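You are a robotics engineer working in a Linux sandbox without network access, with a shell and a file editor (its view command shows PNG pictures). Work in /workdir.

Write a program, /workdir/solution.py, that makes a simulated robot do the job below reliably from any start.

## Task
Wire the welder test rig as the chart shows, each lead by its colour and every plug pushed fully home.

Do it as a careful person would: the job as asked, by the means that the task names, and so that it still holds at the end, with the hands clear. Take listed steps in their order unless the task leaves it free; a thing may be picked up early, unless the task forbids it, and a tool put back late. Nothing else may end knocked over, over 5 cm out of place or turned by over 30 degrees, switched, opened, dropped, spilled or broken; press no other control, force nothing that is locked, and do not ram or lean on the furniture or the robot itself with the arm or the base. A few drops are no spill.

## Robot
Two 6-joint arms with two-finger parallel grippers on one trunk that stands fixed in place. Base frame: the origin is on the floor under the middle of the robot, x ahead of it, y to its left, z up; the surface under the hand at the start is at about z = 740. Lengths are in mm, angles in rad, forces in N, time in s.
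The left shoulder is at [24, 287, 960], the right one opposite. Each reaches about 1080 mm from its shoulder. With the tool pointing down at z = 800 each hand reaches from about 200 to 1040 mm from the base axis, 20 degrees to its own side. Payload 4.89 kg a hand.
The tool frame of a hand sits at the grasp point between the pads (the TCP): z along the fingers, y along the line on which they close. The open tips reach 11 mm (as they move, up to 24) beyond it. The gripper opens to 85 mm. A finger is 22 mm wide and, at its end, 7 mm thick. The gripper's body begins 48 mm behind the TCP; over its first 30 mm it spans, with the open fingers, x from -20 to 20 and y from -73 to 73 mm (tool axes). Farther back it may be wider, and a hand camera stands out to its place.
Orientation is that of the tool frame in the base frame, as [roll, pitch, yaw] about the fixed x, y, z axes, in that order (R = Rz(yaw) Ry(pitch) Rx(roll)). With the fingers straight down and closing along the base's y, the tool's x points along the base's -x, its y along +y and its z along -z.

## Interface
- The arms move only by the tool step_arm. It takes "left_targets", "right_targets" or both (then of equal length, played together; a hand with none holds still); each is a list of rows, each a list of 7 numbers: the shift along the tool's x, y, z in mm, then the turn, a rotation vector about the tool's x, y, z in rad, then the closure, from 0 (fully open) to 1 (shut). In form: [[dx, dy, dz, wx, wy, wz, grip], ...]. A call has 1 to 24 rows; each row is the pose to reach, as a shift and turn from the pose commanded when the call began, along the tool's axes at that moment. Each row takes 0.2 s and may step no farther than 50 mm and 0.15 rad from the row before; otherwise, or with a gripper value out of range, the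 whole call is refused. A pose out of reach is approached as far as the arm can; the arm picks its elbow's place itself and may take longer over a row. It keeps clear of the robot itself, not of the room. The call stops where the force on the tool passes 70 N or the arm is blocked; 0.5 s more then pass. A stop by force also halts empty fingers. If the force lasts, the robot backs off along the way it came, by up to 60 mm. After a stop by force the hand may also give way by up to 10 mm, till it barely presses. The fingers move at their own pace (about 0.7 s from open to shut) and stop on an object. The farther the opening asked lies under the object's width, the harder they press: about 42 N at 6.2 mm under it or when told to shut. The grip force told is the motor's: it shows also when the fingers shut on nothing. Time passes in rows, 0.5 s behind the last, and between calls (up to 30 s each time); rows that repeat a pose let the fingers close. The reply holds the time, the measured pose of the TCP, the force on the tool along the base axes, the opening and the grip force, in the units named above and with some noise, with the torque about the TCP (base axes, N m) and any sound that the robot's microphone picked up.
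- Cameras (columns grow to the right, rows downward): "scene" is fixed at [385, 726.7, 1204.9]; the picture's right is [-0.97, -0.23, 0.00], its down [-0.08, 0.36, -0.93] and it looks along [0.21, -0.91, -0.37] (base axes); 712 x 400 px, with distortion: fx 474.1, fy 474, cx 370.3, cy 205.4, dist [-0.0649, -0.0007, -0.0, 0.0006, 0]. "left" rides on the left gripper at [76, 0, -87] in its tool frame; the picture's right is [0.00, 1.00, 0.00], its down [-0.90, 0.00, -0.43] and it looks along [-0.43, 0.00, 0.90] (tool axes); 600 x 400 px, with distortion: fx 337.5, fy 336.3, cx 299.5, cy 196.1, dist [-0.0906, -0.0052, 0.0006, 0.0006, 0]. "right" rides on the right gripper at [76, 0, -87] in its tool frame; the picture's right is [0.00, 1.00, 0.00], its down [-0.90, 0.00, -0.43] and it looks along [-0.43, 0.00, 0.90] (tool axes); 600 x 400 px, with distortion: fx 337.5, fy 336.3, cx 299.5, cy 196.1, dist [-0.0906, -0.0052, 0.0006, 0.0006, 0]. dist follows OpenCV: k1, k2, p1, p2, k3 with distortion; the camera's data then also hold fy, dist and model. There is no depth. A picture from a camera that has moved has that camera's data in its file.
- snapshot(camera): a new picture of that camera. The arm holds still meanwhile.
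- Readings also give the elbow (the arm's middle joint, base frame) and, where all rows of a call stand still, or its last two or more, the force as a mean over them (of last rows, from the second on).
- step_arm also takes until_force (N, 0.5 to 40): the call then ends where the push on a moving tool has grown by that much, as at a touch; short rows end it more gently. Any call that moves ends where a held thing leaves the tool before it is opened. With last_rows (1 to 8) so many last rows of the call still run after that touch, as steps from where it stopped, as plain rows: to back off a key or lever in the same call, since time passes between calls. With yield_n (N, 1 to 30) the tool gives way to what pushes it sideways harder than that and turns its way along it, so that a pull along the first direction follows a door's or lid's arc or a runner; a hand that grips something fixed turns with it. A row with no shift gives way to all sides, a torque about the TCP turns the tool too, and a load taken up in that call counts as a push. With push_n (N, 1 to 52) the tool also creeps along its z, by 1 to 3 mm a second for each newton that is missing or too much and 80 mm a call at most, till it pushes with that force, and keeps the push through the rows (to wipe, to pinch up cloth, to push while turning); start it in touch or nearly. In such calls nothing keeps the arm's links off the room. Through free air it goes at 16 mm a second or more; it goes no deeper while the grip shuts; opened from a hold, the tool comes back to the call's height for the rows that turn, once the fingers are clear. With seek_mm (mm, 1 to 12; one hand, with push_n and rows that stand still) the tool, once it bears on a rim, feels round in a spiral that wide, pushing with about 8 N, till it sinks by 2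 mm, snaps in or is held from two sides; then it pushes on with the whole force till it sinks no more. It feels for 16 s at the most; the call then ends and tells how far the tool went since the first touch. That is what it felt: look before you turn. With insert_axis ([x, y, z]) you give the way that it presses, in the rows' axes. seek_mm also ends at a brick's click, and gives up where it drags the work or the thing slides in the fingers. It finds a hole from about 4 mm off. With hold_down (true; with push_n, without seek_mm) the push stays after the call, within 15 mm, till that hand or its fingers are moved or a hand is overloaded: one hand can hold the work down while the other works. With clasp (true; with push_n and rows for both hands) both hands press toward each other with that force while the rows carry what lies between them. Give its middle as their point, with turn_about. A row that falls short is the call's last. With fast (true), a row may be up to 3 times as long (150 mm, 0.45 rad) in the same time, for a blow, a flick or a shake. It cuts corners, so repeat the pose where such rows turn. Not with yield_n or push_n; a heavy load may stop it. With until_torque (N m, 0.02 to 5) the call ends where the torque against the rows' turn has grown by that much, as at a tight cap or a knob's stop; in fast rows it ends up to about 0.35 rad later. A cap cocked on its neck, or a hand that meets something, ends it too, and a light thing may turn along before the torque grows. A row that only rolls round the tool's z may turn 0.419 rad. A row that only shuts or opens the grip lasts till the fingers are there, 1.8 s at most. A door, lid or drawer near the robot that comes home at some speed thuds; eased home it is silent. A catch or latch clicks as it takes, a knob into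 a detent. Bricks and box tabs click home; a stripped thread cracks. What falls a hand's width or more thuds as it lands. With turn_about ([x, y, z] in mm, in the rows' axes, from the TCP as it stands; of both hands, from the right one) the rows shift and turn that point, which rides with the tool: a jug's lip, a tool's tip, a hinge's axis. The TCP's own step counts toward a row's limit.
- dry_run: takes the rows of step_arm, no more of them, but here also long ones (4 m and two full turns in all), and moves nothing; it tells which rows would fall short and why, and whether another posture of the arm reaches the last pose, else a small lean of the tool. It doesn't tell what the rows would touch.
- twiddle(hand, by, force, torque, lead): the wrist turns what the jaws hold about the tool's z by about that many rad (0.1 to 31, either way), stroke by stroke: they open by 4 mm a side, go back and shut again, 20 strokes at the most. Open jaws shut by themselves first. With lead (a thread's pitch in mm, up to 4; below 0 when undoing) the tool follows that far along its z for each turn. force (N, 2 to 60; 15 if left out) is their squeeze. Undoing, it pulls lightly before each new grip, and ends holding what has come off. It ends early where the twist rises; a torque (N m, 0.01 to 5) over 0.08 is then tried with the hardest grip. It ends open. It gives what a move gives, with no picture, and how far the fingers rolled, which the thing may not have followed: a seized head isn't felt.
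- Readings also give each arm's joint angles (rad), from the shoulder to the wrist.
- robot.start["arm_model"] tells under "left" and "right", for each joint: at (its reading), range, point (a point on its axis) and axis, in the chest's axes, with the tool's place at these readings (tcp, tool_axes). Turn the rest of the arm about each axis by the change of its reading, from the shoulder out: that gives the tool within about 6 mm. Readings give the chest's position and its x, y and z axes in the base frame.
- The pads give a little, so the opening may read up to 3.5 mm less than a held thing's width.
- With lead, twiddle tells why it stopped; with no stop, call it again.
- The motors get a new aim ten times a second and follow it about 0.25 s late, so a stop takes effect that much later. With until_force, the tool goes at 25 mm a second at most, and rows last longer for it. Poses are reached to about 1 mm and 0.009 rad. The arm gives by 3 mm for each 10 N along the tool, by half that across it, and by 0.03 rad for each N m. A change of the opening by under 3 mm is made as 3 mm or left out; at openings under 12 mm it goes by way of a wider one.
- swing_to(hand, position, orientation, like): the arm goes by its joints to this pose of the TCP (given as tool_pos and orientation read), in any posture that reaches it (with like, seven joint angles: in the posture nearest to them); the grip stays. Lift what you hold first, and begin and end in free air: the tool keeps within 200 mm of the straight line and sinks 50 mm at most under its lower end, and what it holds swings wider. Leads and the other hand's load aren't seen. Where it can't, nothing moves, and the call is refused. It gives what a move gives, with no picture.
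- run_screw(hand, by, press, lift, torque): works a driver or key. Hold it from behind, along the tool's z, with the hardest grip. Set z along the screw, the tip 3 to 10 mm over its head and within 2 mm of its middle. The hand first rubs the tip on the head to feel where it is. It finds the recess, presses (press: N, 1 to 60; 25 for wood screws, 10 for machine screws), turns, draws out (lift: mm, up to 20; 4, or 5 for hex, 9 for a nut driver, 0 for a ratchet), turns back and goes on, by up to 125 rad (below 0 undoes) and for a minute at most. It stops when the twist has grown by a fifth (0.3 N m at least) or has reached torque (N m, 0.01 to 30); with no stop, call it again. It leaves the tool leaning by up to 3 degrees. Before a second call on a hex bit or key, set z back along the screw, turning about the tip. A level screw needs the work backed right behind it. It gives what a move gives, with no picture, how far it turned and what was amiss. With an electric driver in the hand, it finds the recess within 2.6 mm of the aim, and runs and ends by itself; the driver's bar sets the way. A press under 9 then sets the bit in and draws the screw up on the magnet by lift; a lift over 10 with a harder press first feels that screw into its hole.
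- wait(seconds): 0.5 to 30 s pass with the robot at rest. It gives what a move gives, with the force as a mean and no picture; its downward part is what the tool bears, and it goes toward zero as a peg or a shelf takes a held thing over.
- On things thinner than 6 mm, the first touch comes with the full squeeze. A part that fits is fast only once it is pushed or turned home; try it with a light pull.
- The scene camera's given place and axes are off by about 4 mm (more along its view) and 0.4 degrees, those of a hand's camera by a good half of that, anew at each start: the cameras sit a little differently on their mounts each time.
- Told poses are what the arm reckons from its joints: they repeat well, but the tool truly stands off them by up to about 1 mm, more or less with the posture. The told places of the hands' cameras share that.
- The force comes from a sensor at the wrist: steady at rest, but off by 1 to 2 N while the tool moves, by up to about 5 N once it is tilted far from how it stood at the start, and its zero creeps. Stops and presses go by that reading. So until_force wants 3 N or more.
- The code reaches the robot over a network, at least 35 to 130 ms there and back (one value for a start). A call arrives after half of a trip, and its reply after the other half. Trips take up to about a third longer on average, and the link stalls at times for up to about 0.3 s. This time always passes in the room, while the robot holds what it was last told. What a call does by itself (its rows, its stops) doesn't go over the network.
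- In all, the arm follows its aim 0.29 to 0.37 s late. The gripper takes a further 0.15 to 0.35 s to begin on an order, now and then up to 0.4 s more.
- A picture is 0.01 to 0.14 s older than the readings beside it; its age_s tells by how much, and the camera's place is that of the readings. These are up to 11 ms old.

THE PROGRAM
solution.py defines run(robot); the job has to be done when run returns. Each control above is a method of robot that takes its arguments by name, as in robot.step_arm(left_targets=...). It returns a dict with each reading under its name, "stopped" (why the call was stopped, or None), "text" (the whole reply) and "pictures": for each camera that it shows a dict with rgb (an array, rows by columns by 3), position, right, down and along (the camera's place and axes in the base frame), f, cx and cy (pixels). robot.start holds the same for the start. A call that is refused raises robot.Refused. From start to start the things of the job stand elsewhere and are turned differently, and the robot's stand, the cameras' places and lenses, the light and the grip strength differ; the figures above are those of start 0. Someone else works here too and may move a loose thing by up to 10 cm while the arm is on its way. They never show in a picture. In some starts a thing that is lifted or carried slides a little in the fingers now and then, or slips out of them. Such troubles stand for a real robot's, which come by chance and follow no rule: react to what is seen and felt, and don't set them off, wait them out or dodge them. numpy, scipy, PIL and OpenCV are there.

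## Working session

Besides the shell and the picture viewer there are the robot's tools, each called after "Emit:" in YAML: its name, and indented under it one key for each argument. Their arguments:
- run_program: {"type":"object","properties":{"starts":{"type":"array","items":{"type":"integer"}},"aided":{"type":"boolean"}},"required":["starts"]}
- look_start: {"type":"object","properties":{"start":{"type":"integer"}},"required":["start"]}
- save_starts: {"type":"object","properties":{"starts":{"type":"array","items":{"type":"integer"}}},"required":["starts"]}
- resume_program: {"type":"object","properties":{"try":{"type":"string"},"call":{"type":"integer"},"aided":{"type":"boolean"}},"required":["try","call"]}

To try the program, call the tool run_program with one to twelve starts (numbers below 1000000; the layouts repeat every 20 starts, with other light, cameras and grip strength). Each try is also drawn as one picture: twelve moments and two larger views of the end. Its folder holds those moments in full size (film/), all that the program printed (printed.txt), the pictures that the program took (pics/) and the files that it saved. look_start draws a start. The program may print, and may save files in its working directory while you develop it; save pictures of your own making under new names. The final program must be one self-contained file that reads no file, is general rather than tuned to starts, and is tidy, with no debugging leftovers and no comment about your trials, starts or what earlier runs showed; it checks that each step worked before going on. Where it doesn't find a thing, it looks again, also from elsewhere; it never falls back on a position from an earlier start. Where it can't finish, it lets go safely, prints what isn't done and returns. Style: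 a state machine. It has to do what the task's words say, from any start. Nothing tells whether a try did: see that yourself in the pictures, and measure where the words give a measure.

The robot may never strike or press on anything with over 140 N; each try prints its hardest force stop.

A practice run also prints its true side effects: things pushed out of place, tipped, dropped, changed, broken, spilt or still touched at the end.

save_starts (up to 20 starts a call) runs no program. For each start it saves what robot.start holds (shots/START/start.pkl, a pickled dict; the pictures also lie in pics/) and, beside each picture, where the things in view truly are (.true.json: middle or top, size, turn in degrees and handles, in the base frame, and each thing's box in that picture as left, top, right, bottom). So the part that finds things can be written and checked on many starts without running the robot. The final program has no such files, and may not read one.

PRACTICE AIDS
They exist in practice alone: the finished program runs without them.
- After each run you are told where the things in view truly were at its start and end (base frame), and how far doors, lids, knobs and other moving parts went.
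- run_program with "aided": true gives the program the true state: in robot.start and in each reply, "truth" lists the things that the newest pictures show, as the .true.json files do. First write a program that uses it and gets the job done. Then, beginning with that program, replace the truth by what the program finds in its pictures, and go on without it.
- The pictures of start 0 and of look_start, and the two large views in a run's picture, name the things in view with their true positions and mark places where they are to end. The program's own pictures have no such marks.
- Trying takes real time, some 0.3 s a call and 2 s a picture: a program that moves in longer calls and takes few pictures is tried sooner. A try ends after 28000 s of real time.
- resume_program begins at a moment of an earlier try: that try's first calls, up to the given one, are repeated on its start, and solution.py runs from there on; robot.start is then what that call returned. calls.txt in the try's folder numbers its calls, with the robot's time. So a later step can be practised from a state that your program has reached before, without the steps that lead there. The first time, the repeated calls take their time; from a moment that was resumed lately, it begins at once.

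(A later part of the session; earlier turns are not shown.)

View /workdir/dev/end017.png

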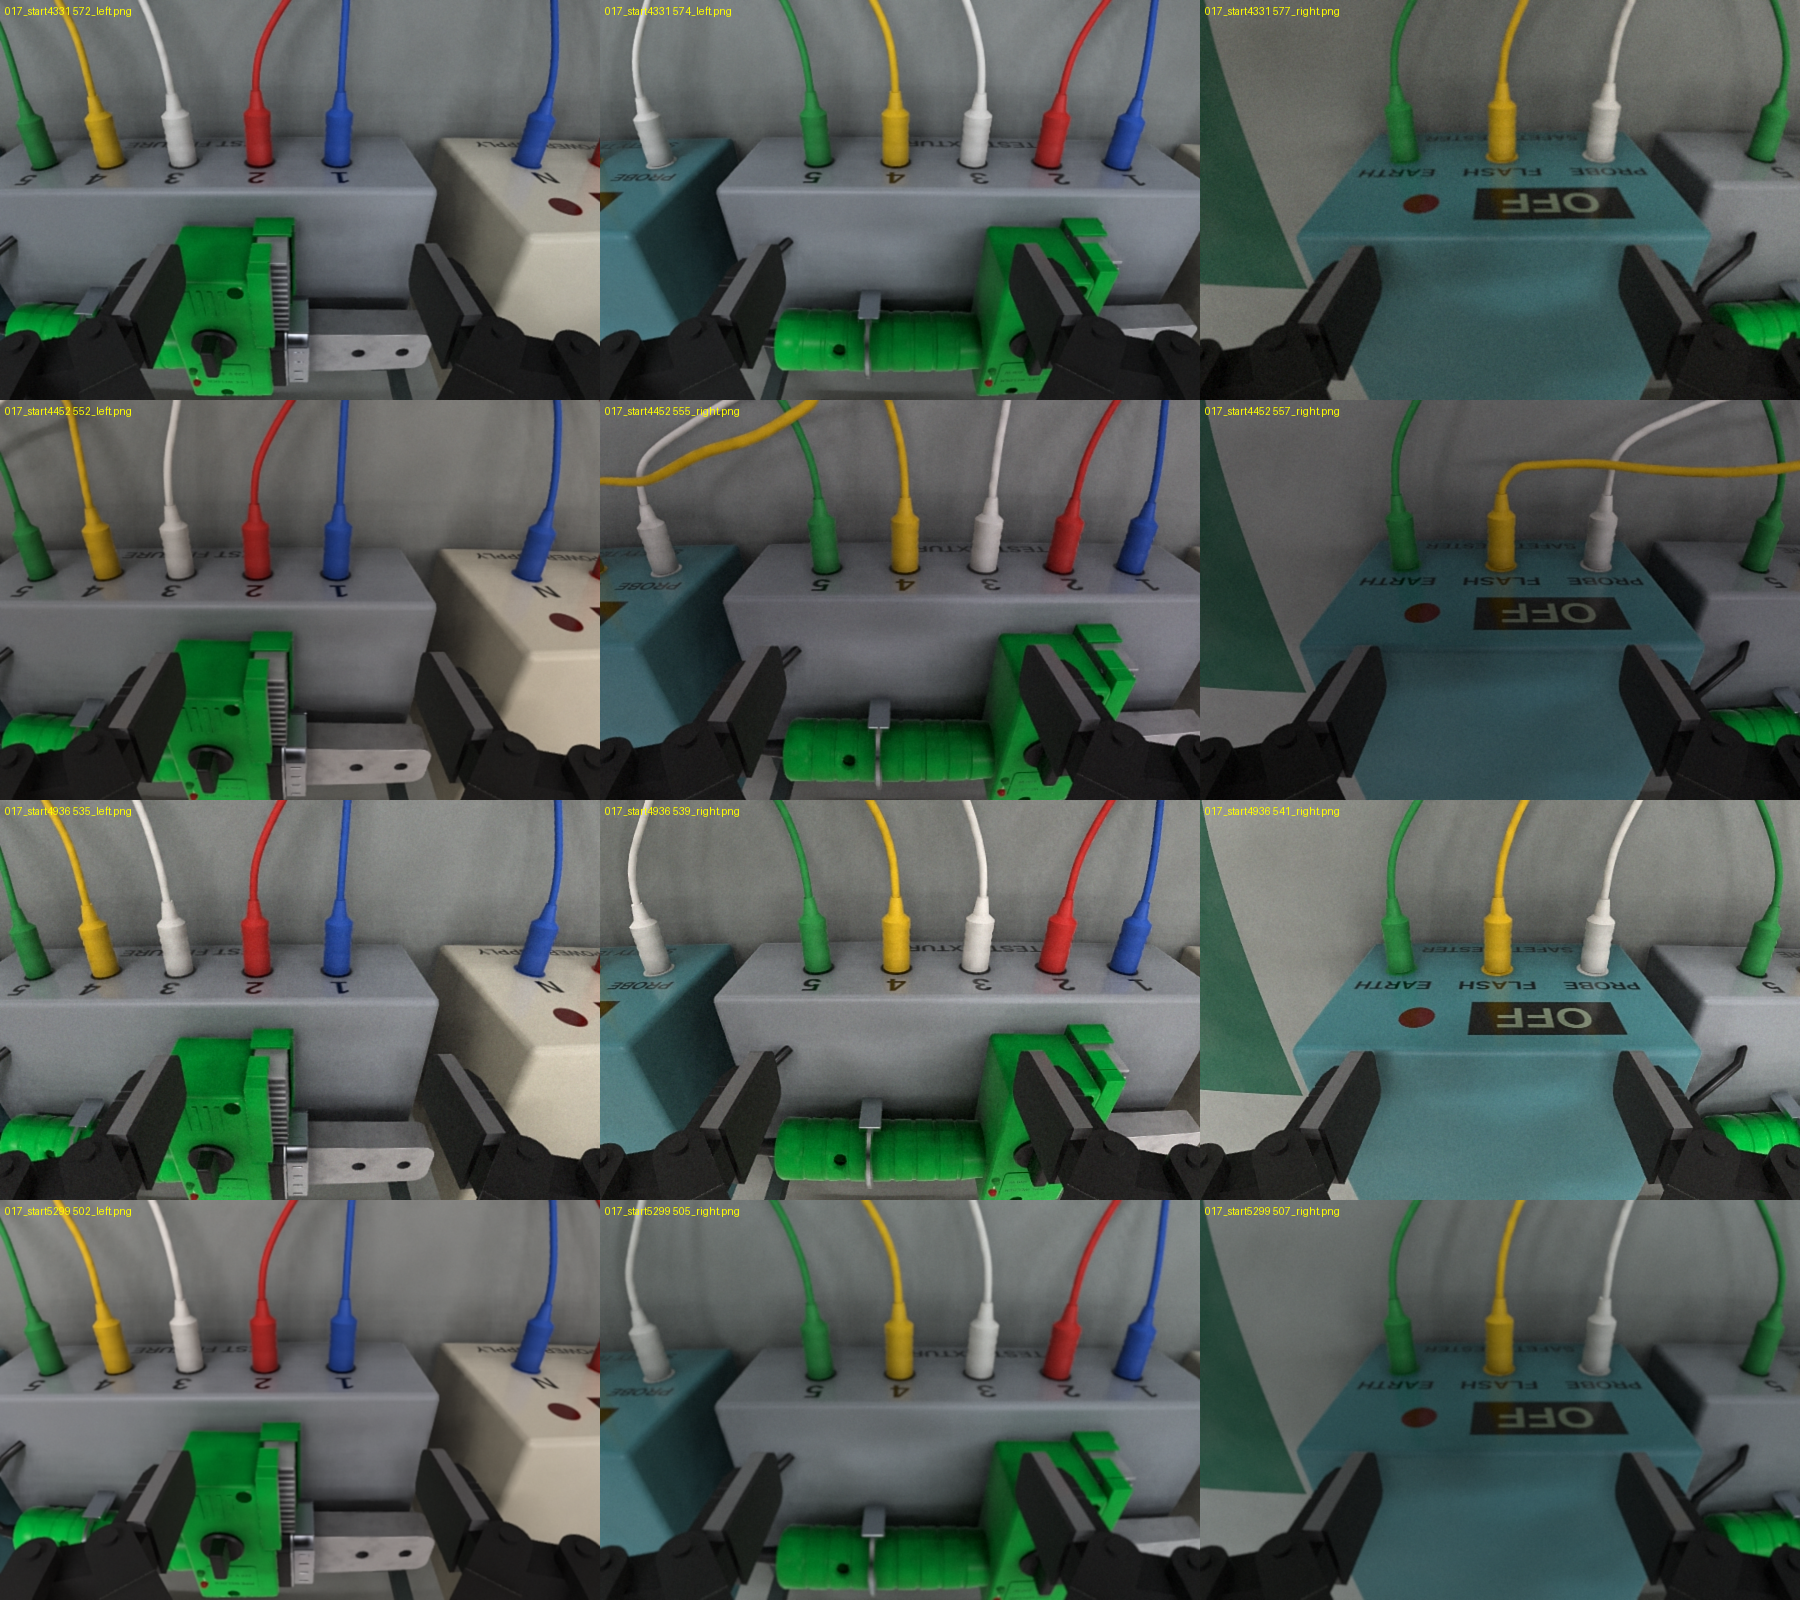

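View /workdir/runs/017_start4452/film.png

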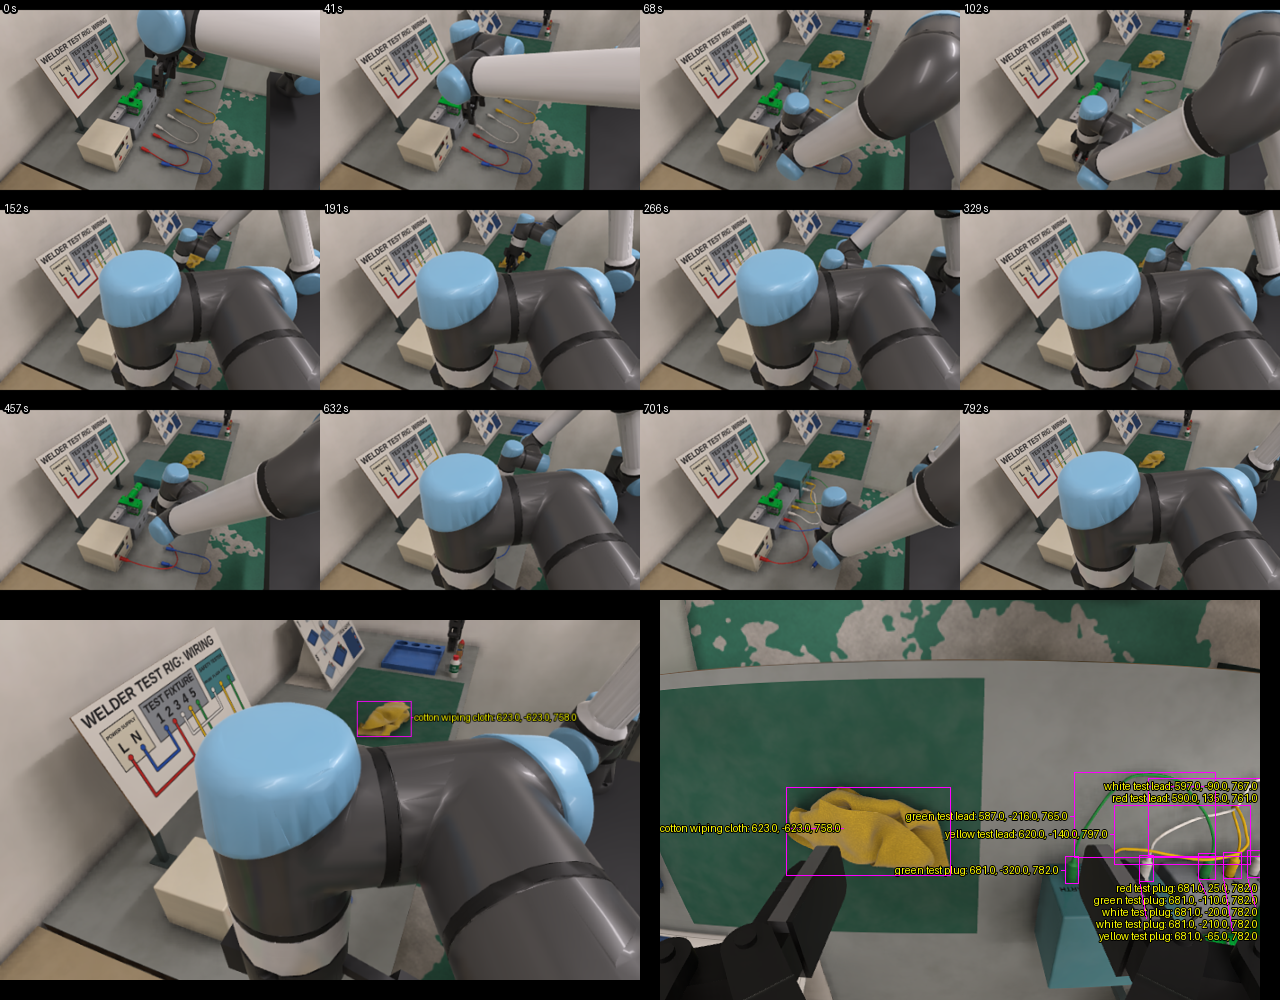

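```bash
cd /workdir; cmp solution.py runs/017_start4210/solution.py && cmp solution.py runs/016_start3000/solution.py && echo "identical to the file that ran"; grep -n -i -E "truth|open\(|imwrite|pickle|debug|trial|todo|start [0-9]|earlier" solution.py; sed -n 1,520p solution.py
```

```text
identical to the file that ran
"""Wire the welder test rig as its chart shows.

The program is a state machine, see Job. It gets to know the rig with the hand cameras:

    FIND_RIG -> CALIBRATE -> READ_CHART

takes one plug after the other:

    SURVEY -> CHOOSE -> INSPECT -> GRASP -> CARRY -> AIM -> ENTER -> PUSH -> RELEASE

and ends with VERIFY -> FINISH. Each step is checked by sight, force or sound. A failed check
leads back to SURVEY, or to a state that puts it right: SEARCH, PULL_FREE, REGRIP or PUT_DOWN.

Lengths are in mm, angles in rad and forces in N.
"""
import functools
import itertools
from dataclasses import dataclass, replace
from enum import Enum, auto

import cv2
import numpy as np
from scipy import ndimage
from scipy.optimize import least_squares
from scipy.spatial.transform import Rotation

UP = np.array([0.0, 0.0, 1.0])
TABLE_Z = 740.0

# The rig, in its own frame: x into the boxes from their faces, y to the left of the middle
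# socket, z up from the table. Sockets are listed from left to right, as on the chart.
SOCKETS = {"L": 263.0, "N": 207.0, "1": 90.0, "2": 45.0, "3": 0.0, "4": -45.0, "5": -90.0,
           "PROBE": -190.0, "FLASH": -245.0, "EARTH": -300.0}
SOCKET_HEIGHT = 42.0
SOCKET_RADIUS = 9.0
TABLE_EDGE = -325.0
RIG_BLOCKS = (  # nearest x, right y, left y and height of the boxes, the welder and the chart
    (0.0, -345.0, 330.0, 113.0), (45.0, -145.0, 145.0, 135.0), (185.0, -230.0, 230.0, 400.0))

# A plug, along its axis from the middle of its barrel toward its pin.
PLUG_RADIUS = 7.4
PLUG_FACE = 15.0
PLUG_TIP = 28.5
PLUG_TAIL = 27.0
PLUG_PROFILE = ((-PLUG_TAIL, 2.8), (-17.5, 4.3), (-15.0, PLUG_RADIUS), (PLUG_FACE, PLUG_RADIUS))
CABLE_WIDTH = 4.0
CABLE_LENGTH = 325.0

# Hue, half its range (degrees) and least saturation of the coloured leads.
HUES = {"red": (0.0, 20.0, 0.42), "yellow": (45.0, 17.0, 0.52),
        "green": (128.0, 22.0, 0.40), "blue": (225.0, 22.0, 0.40)}
COLOURS = (*HUES, "white")


# ---------------------------------------------------------------- geometry

def unit(vector):
    return vector / np.maximum(np.linalg.norm(vector, axis=-1, keepdims=True), 1e-9)


def direction(yaw, pitch=0.0):
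    return np.array([np.cos(yaw) * np.cos(pitch), np.sin(yaw) * np.cos(pitch), np.sin(pitch)])


def heading_of(vector):
    return np.arctan2(vector[1], vector[0])


def wrap(angle):
    return (angle + np.pi) % (2 * np.pi) - np.pi


def circle(count):
    angles = np.linspace(0, 2 * np.pi, count, endpoint=False)
    return np.column_stack([np.cos(angles), np.sin(angles)])


def grid(first, second):
    return np.stack(np.meshgrid(first, second, indexing="ij"), axis=-1)


def ramp(value, low, high):
    return np.clip((value - low) / (high - low), 0.0, 1.0)


@dataclass
class Frame:
    """An upright frame: x along its heading, y to the left, z up."""
    origin: np.ndarray
    heading: float

    @property
    def axes(self):
        cos, sin = np.cos(self.heading), np.sin(self.heading)
        return np.array([[cos, -sin, 0.0], [sin, cos, 0.0], [0.0, 0.0, 1.0]])

    def at(self, x, y, z=0.0):
        return self.origin + np.stack(np.broadcast_arrays(x, y, z), axis=-1) @ self.axes.T

    def local(self, points):
        return (points - self.origin) @ self.axes


@dataclass
class Plug:
    """A plug's pose: the middle of its barrel and the way that its pin points."""
    colour: str
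    centre: np.ndarray
    yaw: float
    pitch: float = 0.0
    support: float = 0.0  # how well the pictures bear this pose out, from 0 to 1

    @property
    def axis(self):
        return direction(self.yaw, self.pitch)

    @property
    def frame(self):
        return Frame(self.centre, self.yaw)

    def point(self, along):
        return self.centre + np.multiply.outer(along, self.axis)

    def moved(self, shift, turn):
        """The plug after the rigid motion: point -> turn @ point + shift."""
        axis = turn @ self.axis
        return replace(self, centre=turn @ self.centre + shift, yaw=heading_of(axis),
                       pitch=np.arcsin(np.clip(axis[2], -1, 1)))


# ---------------------------------------------------------------- pictures

class View:
    """A picture with the camera that took it."""

    def __init__(self, picture, position, mount):
        self.rgb = picture["rgb"].astype(np.float32) + 4.0
        self.even = None
        self.hidden = np.zeros(self.rgb.shape[:2], np.float32)
        self.focal = np.array([picture["f"], picture.get("fy", picture["f"])])
        self.middle = np.array([picture["cx"], picture["cy"]])
        self.dist = np.array(picture.get("dist", np.zeros(5)), float)
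        self.told_position = position
        self.told_axes = Rotation.from_matrix(
            np.column_stack([picture["right"], picture["down"], picture["along"]])).as_matrix()
        self.remount(mount)

    def remount(self, mount):
        """Correct the camera's told place by a shift and a turn in its own axes."""
        self.position = self.told_position + self.told_axes @ mount[:3]
        self.axes = self.told_axes @ Rotation.from_rotvec(mount[3:]).as_matrix()

    def project(self, points):
        local = (points - self.position) @ self.axes
        depth = np.maximum(local[..., 2], 1e-3)
        x, y = np.clip(local[..., 0] / depth, -1.5, 1.5), np.clip(local[..., 1] / depth, -1, 1)
        k1, k2, p1, p2, k3 = self.dist
        r2 = x * x + y * y
        radial = 1 + r2 * (k1 + r2 * (k2 + r2 * k3))
        bent = np.stack([x * radial + 2 * p1 * x * y + p2 * (r2 + 2 * x * x),
                         y * radial + p1 * (r2 + 2 * y * y) + 2 * p2 * x * y], axis=-1)
        return bent * self.focal + self.middle

    @staticmethod
    def pick(pixels, image, outside=0.0):
        maps = pixels.astype(np.float32).reshape(-1, pixels.shape[-2], 2)
        values = cv2.remap(image, maps, None, cv2.INTER_LINEAR, borderValue=(outside,) * 3)
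        return values.reshape(pixels.shape[:-1] + image.shape[2:])

    def colours(self, points):
        return self.pick(self.project(points), self.rgb, 4.0)

    def sees(self, points):
        return self.pick(self.project(points), self.hidden, 1.0) < 0.1

    def balance(self, points):
        """Scale the colours so that the surface at these points reads (1, 1, 1)."""
        shown = self.colours(points)[self.sees(points)]
        if len(shown) < 50:
            shown = self.rgb[self.hidden < 0.1]
        self.even = self.rgb / np.median(shown, axis=0).astype(np.float32)

    def masks(self):
        """For each lead, how surely each pixel of the balanced picture has its colour."""
        even = cv2.GaussianBlur(self.even, (0, 0), 0.6)
        even[self.hidden > 0] = 1.0
        light = even.min(axis=-1)
        coarse = np.clip(light[::4, ::4] * 100, 1, 255).astype(np.uint8)
        ground = cv2.resize(cv2.medianBlur(coarse, 21), light.shape[::-1]) / np.float32(100)
        white = (ramp(light / np.maximum(ground, 0.6), 1.12, 1.28)
                 * ramp(light / even.max(axis=-1), 0.7, 0.8))
        return {**{colour: hue_mask(even, colour) for colour in HUES}, "white": white}

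    def covers(self):
        """For each lead, how surely each pixel shows another lead, which may be hiding it."""
        return {colour: cv2.dilate(np.max([self.masks[other] for other in COLOURS
                                           if other != colour], axis=0), np.ones((3, 3)))
                for colour in COLOURS}

    def shows(self, colour, points):
        return self.pick(self.project(points), self.masks[colour])

    def covered(self, colour, points):
        return self.pick(self.project(points), self.covers[colour])


def hue_mask(even, colour, pale=0.0):
    """How surely (0 to 1) each white-balanced pixel has a lead's colour, or a paler one."""
    hue, saturation, value = np.moveaxis(cv2.cvtColor(even, cv2.COLOR_RGB2HSV), -1, 0)
    middle, spread, least = HUES[colour]
    off = np.abs((hue - middle + 180) % 360 - 180)
    return (ramp(off, spread + 4, spread - 4) * ramp(saturation + pale - least, -0.08, 0.08)
            * ramp(value, 0.2, 0.35))


def tint(even, colour):
    """A channel in which a lead of this colour is brighter than its surroundings."""
    r, g, b = np.moveaxis(even, -1, 0)
    return {"red": r - 1.3 * g + 0.3 * b, "yellow": np.minimum(0.85 * r, g) - b,
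            "green": g - np.maximum(r, b), "blue": b - np.maximum(r, g),
            "white": np.minimum(np.minimum(r, g), b)}[colour]


def peak_offset(before, peak, after):
    """Where a parabola through three even samples has its top, from the middle one."""
    return np.clip(0.5 * (after - before) / np.maximum(2 * peak - before - after, 1e-6), -1, 1)


def strongest(slopes, steps, weights=1.0):
    """The place and height of the highest peak in each row of slopes."""
    best = np.argmax((slopes * weights)[:, 1:-1], axis=1) + 1
    before, peak, after = (slopes[np.arange(len(best)), best + k] for k in (-1, 0, 1))
    return steps[best] + (steps[1] - steps[0]) * peak_offset(before, peak, after), peak


# ---------------------------------------------------------------- rig and sockets

def disc_contrast(view, centres, heading):
    """How much the picture shows an even, upright disc of socket size at each centre."""
    ring = Frame(np.zeros(3), heading).at(0.0, *circle(8).T)
    inner = np.log([view.colours(centres + 0.65 * SOCKET_RADIUS * way) for way in ring])
    outer = np.log([view.colours(centres + 1.30 * SOCKET_RADIUS * way) for way in ring])
    step = np.mean(outer - inner, axis=0)
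    all_round = np.sum((outer - inner) * unit(step), axis=-1).min(axis=0)
    unevenness = np.linalg.norm(inner.std(axis=0), axis=-1)
    return np.clip(all_round - 0.5 * unevenness, 0.0, None) * view.sees(centres)


def find_rig(views):
    """The rig's frame, found by its row of ten sockets, or None."""
    cell = 2.0
    xs, ys = np.arange(500, 1050, cell), np.arange(-760, 760, cell)
    centres = np.dstack([grid(xs, ys), np.full((len(xs), len(ys)), TABLE_Z + SOCKET_HEIGHT)])
    contrast = np.max([disc_contrast(view, centres, 0.0) for view in views], axis=0)
    contrast = ndimage.maximum_filter(np.minimum(contrast, 0.3) / 0.3, size=(5, 3))
    contrast = ndimage.uniform_filter(contrast, size=(3, 3))
    best, rig = 5.0, None
    for heading in np.arange(-0.4, 0.401, 0.01):
        total = sum(np.roll(contrast, (round(y * np.sin(heading) / cell),
                                       round(-y * np.cos(heading) / cell)), axis=(0, 1))
                    for y in SOCKETS.values())
        row, column = np.unravel_index(np.argmax(total), total.shape)
        if total[row, column] > best:
            best = total[row, column]
            rig = Frame(np.array([xs[row], ys[column], TABLE_Z]), heading)
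    return rig


def find_socket(view, guess, heading, reach):
    """Where the socket near the guess shows on the upright plane through it, or None."""
    panel = Frame(guess, heading)
    offsets = grid(*[np.arange(-reach, reach + 0.1, 1.0)] * 2)
    contrast = disc_contrast(view, panel.at(0.0, offsets[..., 0], offsets[..., 1]), heading)
    if contrast.max() < 0.05:
        return None
    weights = np.clip(contrast - 0.7 * contrast.max(), 0, None)
    centre = np.tensordot(weights, offsets, 2) / weights.sum()
    spokes, radii = circle(48), SOCKET_RADIUS + np.arange(-3.5, 3.51, 0.25)
    design = np.column_stack([spokes, np.ones(len(spokes))])
    for _ in range(2):
        flat = centre + spokes[:, None] * radii[:, None]
        colours = view.colours(panel.at(0.0, flat[..., 0], flat[..., 1]))
        step = unit(np.median(colours[:, -1] - colours[:, 0], axis=0))
        edge, _ = strongest(ndimage.gaussian_filter1d(colours @ step, 2.0, order=1), radii)
        fit = least_squares(lambda p: design @ p - edge, [0, 0, SOCKET_RADIUS],
                            loss="cauchy", f_scale=0.25)
        centre = centre + fit.x[:2]
    if abs(fit.x[2] - SOCKET_RADIUS) > 0.9 or np.mean(np.abs(fit.fun) < 0.6) < 0.7:
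        return None
    return panel.at(0.0, *centre)


def measure_sockets(views, rig):
    """Fit the camera's mount and the sockets' places to views from several sides.

    Returns the mount's correction, the rig's frame and the sockets' places, or None.
    """
    ys = np.array(list(SOCKETS.values()))
    nominal = rig.at(0.0, ys, SOCKET_HEIGHT)
    sightings = []
    for view in views:
        found = {k: find_socket(view, place, rig.heading, 9.0) for k, place in enumerate(nominal)
                 if np.linalg.norm(place - view.position) < 340}
        seen = [k for k, place in found.items() if place is not None]
        if seen:
            sightings.append((view, seen, view.project(np.array([found[k] for k in seen]))))
    if len(sightings) < 4 or sum(len(seen) for _, seen, _ in sightings) < 14:
        return None

    def unpack(p):
        frame = Frame(rig.origin + p[6:9], rig.heading + p[9])
        return p[:6], frame, frame.at(0.0, ys, SOCKET_HEIGHT) + p[10:].reshape(-1, 3)

    spread = np.array([3.5, 3.5, 6.0] + [0.005] * 3 + [20.0, 20.0, 0.5, 0.1] + [0.4] * 3 * len(ys))

    def misfit(p):
        mount, _, places = unpack(p)
        errors = []
        for view, seen, pixels in sightings:
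            view.remount(mount)
            errors.append((view.project(places[seen]) - pixels).ravel() / 0.6)
        errors = np.concatenate(errors)
        return np.concatenate([errors / (1 + (errors / 3) ** 2) ** 0.25, p / spread])

    fit = least_squares(misfit, np.zeros(len(spread)), x_scale=spread)
    if np.median(np.abs(fit.fun[:-len(spread)])) > 1.5:
        return None
    mount, frame, places = unpack(fit.x)
    return mount, frame, dict(zip(SOCKETS, places))


# ---------------------------------------------------------------- chart

def read_chart(view, rig):
    """The colour that the chart gives each socket, or None.

    The chart draws the sockets in one row, in their order on the rig, and each lead as a
    wire that hangs between two of them.
    """
    spots = grid(np.arange(340.0, 150.0, -1.0), np.arange(250.0, -250.0, -1.0))
    board = rig.at(190.0 + 0.37 * (spots[..., 0] - 150.0), spots[..., 1], spots[..., 0])
    view.balance(board)
    even = view.pick(view.project(board), view.even, 1.0)
    columns = np.arange(even.shape[1])
    ends, tops = [], []

    def take_two(scores, least, colour):
        for _ in range(2):
            taken = [np.abs(columns - column) < 12 for column, _ in ends]
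            free = np.where(np.any(taken, axis=0), 0.0, scores)
            if free.max() < least:
                return False
            ends.append((int(np.argmax(free)), colour))
        return True

    for colour in HUES:
        wire = cv2.GaussianBlur(hue_mask(even, colour, pale=0.18), (0, 0), 1.5)
        if not take_two(wire.sum(axis=0), 20.0, colour):
            return None
        tops += [np.argmax(wire[:, column] > 0.5) for column, _ in ends[-2:]]
    if np.ptp(tops) > 14:
        return None

    light = cv2.GaussianBlur(even.min(axis=-1), (0, 0), 1.0)
    row = int(np.median(tops)) + 5
    around = [np.roll(light[row - 2], 8), np.roll(light[row - 2], -8), light[row - 9]]
    if not take_two(light[row] - np.max(around, axis=0), 0.12, "white"):
        return None
    return {socket: colour for socket, (_, colour) in zip(SOCKETS, sorted(ends))}


# ---------------------------------------------------------------- plugs

# How far a plug's x, y, z (in its own frame), yaw and pitch may be off a guess.
LYING = (8.0, 8.0, 0.3, 0.3, 0.02)
PROPPED = (5.0, 5.0, 4.0, 0.2, 0.15)
AS_GRASPED = (3.0, 0.6, 1.0, 0.015, 0.008)
SLIPPED = (3.0, 0.6, 2.0, 0.015, 0.08)
IN_SOCKET = (8.0, 0.7, 0.3, 0.02, 0.01)


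def outline(plug, eye, front=True):
    """Points on the plug's outline as seen from the eye, each with a neighbour along it."""
    side = unit(np.cross(plug.axis, plug.centre - eye))
    far = np.cross(plug.axis, side)
    far *= np.sign(far @ (plug.centre - eye))
    behind = 1.0 if plug.axis @ (plug.centre - eye) > 0 else -1.0
    stations, radii = np.array(PLUG_PROFILE).T
    along = np.concatenate([np.arange(-26.0, -20.0, 1.5), np.arange(-13.0, 14.0, 2.0)])
    arc = np.radians([-65, -52, -39, -26, 26, 39, 52, 65] if front else [])
    shoulder = np.radians([-75, -62, -50, 50, 62, 75])

    def points(shift):
        flank = [plug.point(along + sign * shift)
                 + sign * np.outer(np.interp(along + sign * shift, stations, radii), side)
                 for sign in (1, -1)]
        rims = [plug.point(end * (PLUG_FACE - 0.2))
                + (PLUG_RADIUS - 0.2) * (np.outer(np.sin(angles - 0.1 * end * shift), side)
                                         - np.outer(np.cos(angles - 0.1 * end * shift),
                                                    end * behind * far))
                for end, angles in ((1, arc), (-1, shoulder))]
        return np.concatenate(flank + rims)

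    return points(0.0), points(0.3)


def fit_plug(views, guess, spread, start=None, front=True):
    """Fit a plug's outline, with or without its front rim, to its edges in the views.

    The result's support is the share of the visible outline that lies on an edge.
    """
    def posed(p):
        return replace(guess, centre=guess.frame.at(*p[:3]), yaw=guess.yaw + p[3],
                       pitch=guess.pitch + p[4])

    spread = np.array([*spread, 0.25])
    start = start or guess
    pose = np.array([*guess.frame.local(start.centre), wrap(start.yaw - guess.yaw),
                     start.pitch - guess.pitch, 0.0])
    channels = [tint(view.even, guess.colour) for view in views]
    for reach in (5.0, 2.5, 1.2):
        edges = []
        for view, channel in zip(views, channels):
            points, neighbours = outline(posed(pose), view.position, front)
            pixels = view.project(points)
            normals = unit(view.project(neighbours) - pixels)[:, ::-1] * [1, -1]
            normals *= np.sign(np.sum(normals * (pixels - pixels.mean(axis=0))))
            scale = view.focal[0] / np.linalg.norm(guess.centre - view.position)
            half = int(reach * scale * 2) + 4
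            steps = 0.5 * np.arange(-half, half + 1)
            profile = view.pick(pixels[:, None] + normals[:, None] * steps[:, None], channel)
            falls = -ndimage.gaussian_filter1d(profile, 2.0, order=1, mode="nearest")
            offsets, heights = strongest(falls, steps, 1 - 0.5 * (steps / steps[-1]) ** 2)
            visible = view.sees(points) & (view.covered(guess.colour, points) < 0.5)
            edges.append((view, pixels + normals * offsets[:, None], normals, visible,
                          visible * ramp(heights, 0.003, 0.015), scale))

        def distances(p):
            return [np.sum((view.project(outline(posed(p), view.position, front)[0]) - found)
                           * normals, axis=1) + p[5] for view, found, normals, *_ in edges]

        def misfit(p):
            errors = [edge[4] * d / 0.5 / (1 + (d / (0.3 * reach * edge[5])) ** 2) ** 0.4
                      for edge, d in zip(edges, distances(p))]
            return np.concatenate([*errors, p / spread])

        pose = least_squares(misfit, pose, x_scale=spread, max_nfev=8).x
    support = [np.sum(edge[4] * (np.abs(d) < 0.6 + 0.3 * edge[5])) / max(edge[3].sum(), 25)
               for edge, d in zip(edges, distances(pose))]
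    return replace(posed(pose), support=np.mean(sorted(support)[:2]))


def likeness(view, colour, centres, yaw):
    """How much a plug with its cable seems to lie at each of these centres."""
    def mean(along, across, benefit=0.0):
        spots = grid(np.array(along, float), np.array(across, float)).reshape(-1, 2)
        points = centres[:, None] + Frame(np.zeros(3), yaw).at(*spots.T)
        doubt = benefit and benefit * view.covered(colour, points)
        return np.maximum(view.shows(colour, points), doubt).mean(axis=1)

    barrel = mean(range(-12, 13, 4), (-5, -2, 2, 5), 0.6)
    tail = mean((-21, -24, -27, -31, -36), (0,), 0.6)
    around = (mean(range(-12, 13, 6), (-12, 12)) + mean((-26, -30), (-7, 7))
              + mean((22, 25), (-4, 0, 4)))
    return barrel * (0.7 + 0.3 * tail) - 0.3 * around


def find_plugs(view, rig, colours):
    """The plugs of these colours that lie on the table in front of the rig."""
    spots = grid(np.arange(-380.0, -2.0), np.arange(-620.0, 560.0))
    table = rig.at(spots[..., 0], spots[..., 1], PLUG_RADIUS)
    pixels = view.project(table)
    shifts = rig.at(*grid(*[np.arange(-10.0, 11, 2)] * 2).reshape(-1, 2).T) - rig.origin
    yaws = np.radians(np.arange(-180, 180, 10))
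    found = []
    for colour in colours:
        mask = view.pick(pixels, view.masks[colour])
        thick, wide = cv2.GaussianBlur(mask, (0, 0), 4.5), cv2.blur(mask, (45, 45))
        peaks = (thick == ndimage.maximum_filter(thick, 21)) & (thick > 0.44) & (wide < 0.6)
        for peak in table[peaks][np.argsort((wide - thick)[peaks])[:12]]:
            scores = np.array([likeness(view, colour, peak + shifts, yaw) for yaw in yaws])
            turn, spot = np.unravel_index(np.argmax(scores), scores.shape)
            if scores[turn, spot] < 0.5:
                continue
            plug = fit_plug([view], Plug(colour, peak + shifts[spot], yaws[turn]), LYING)
            ends = plug.point(np.array([-30.0, 0.0, 24.0]))
            if plug.support > 0.5 and view.sees(ends).all() and rig.local(ends)[:, 0].max() < 3.0:
                found.append(plug)
    return distinct(found)


def locate_plug(views, rig, expected):
    """The plug near the expected one, lying flat or propped on something, or None."""
    best, most = None, 0.35
    for view in views:
        for seen in find_plugs(view, rig, [expected.colour]):
            if np.linalg.norm(seen.centre - expected.centre) > 20:
                continue
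            sight = (seen.centre - view.position) / (seen.centre - view.position)[2]
            for rise, spread, handicap in ((0.0, LYING, 0.0), (0.0, PROPPED, 0.15),
                                           (8.0, PROPPED, 0.12)):
                plug = fit_plug(views, replace(seen, centre=seen.centre + rise * sight), spread)
                if plug.support - handicap > most:
                    best, most = plug, plug.support - handicap
    return best


def distinct(plugs):
    """The plugs, best seen first, without second sightings of the same one."""
    kept = []
    for plug in sorted(plugs, key=lambda plug: -plug.support):
        if all(np.linalg.norm(plug.centre - other.centre) > 13 or other.colour != plug.colour
               for other in kept):
            kept.append(plug)
    return kept


# ---------------------------------------------------------------- gripper
```

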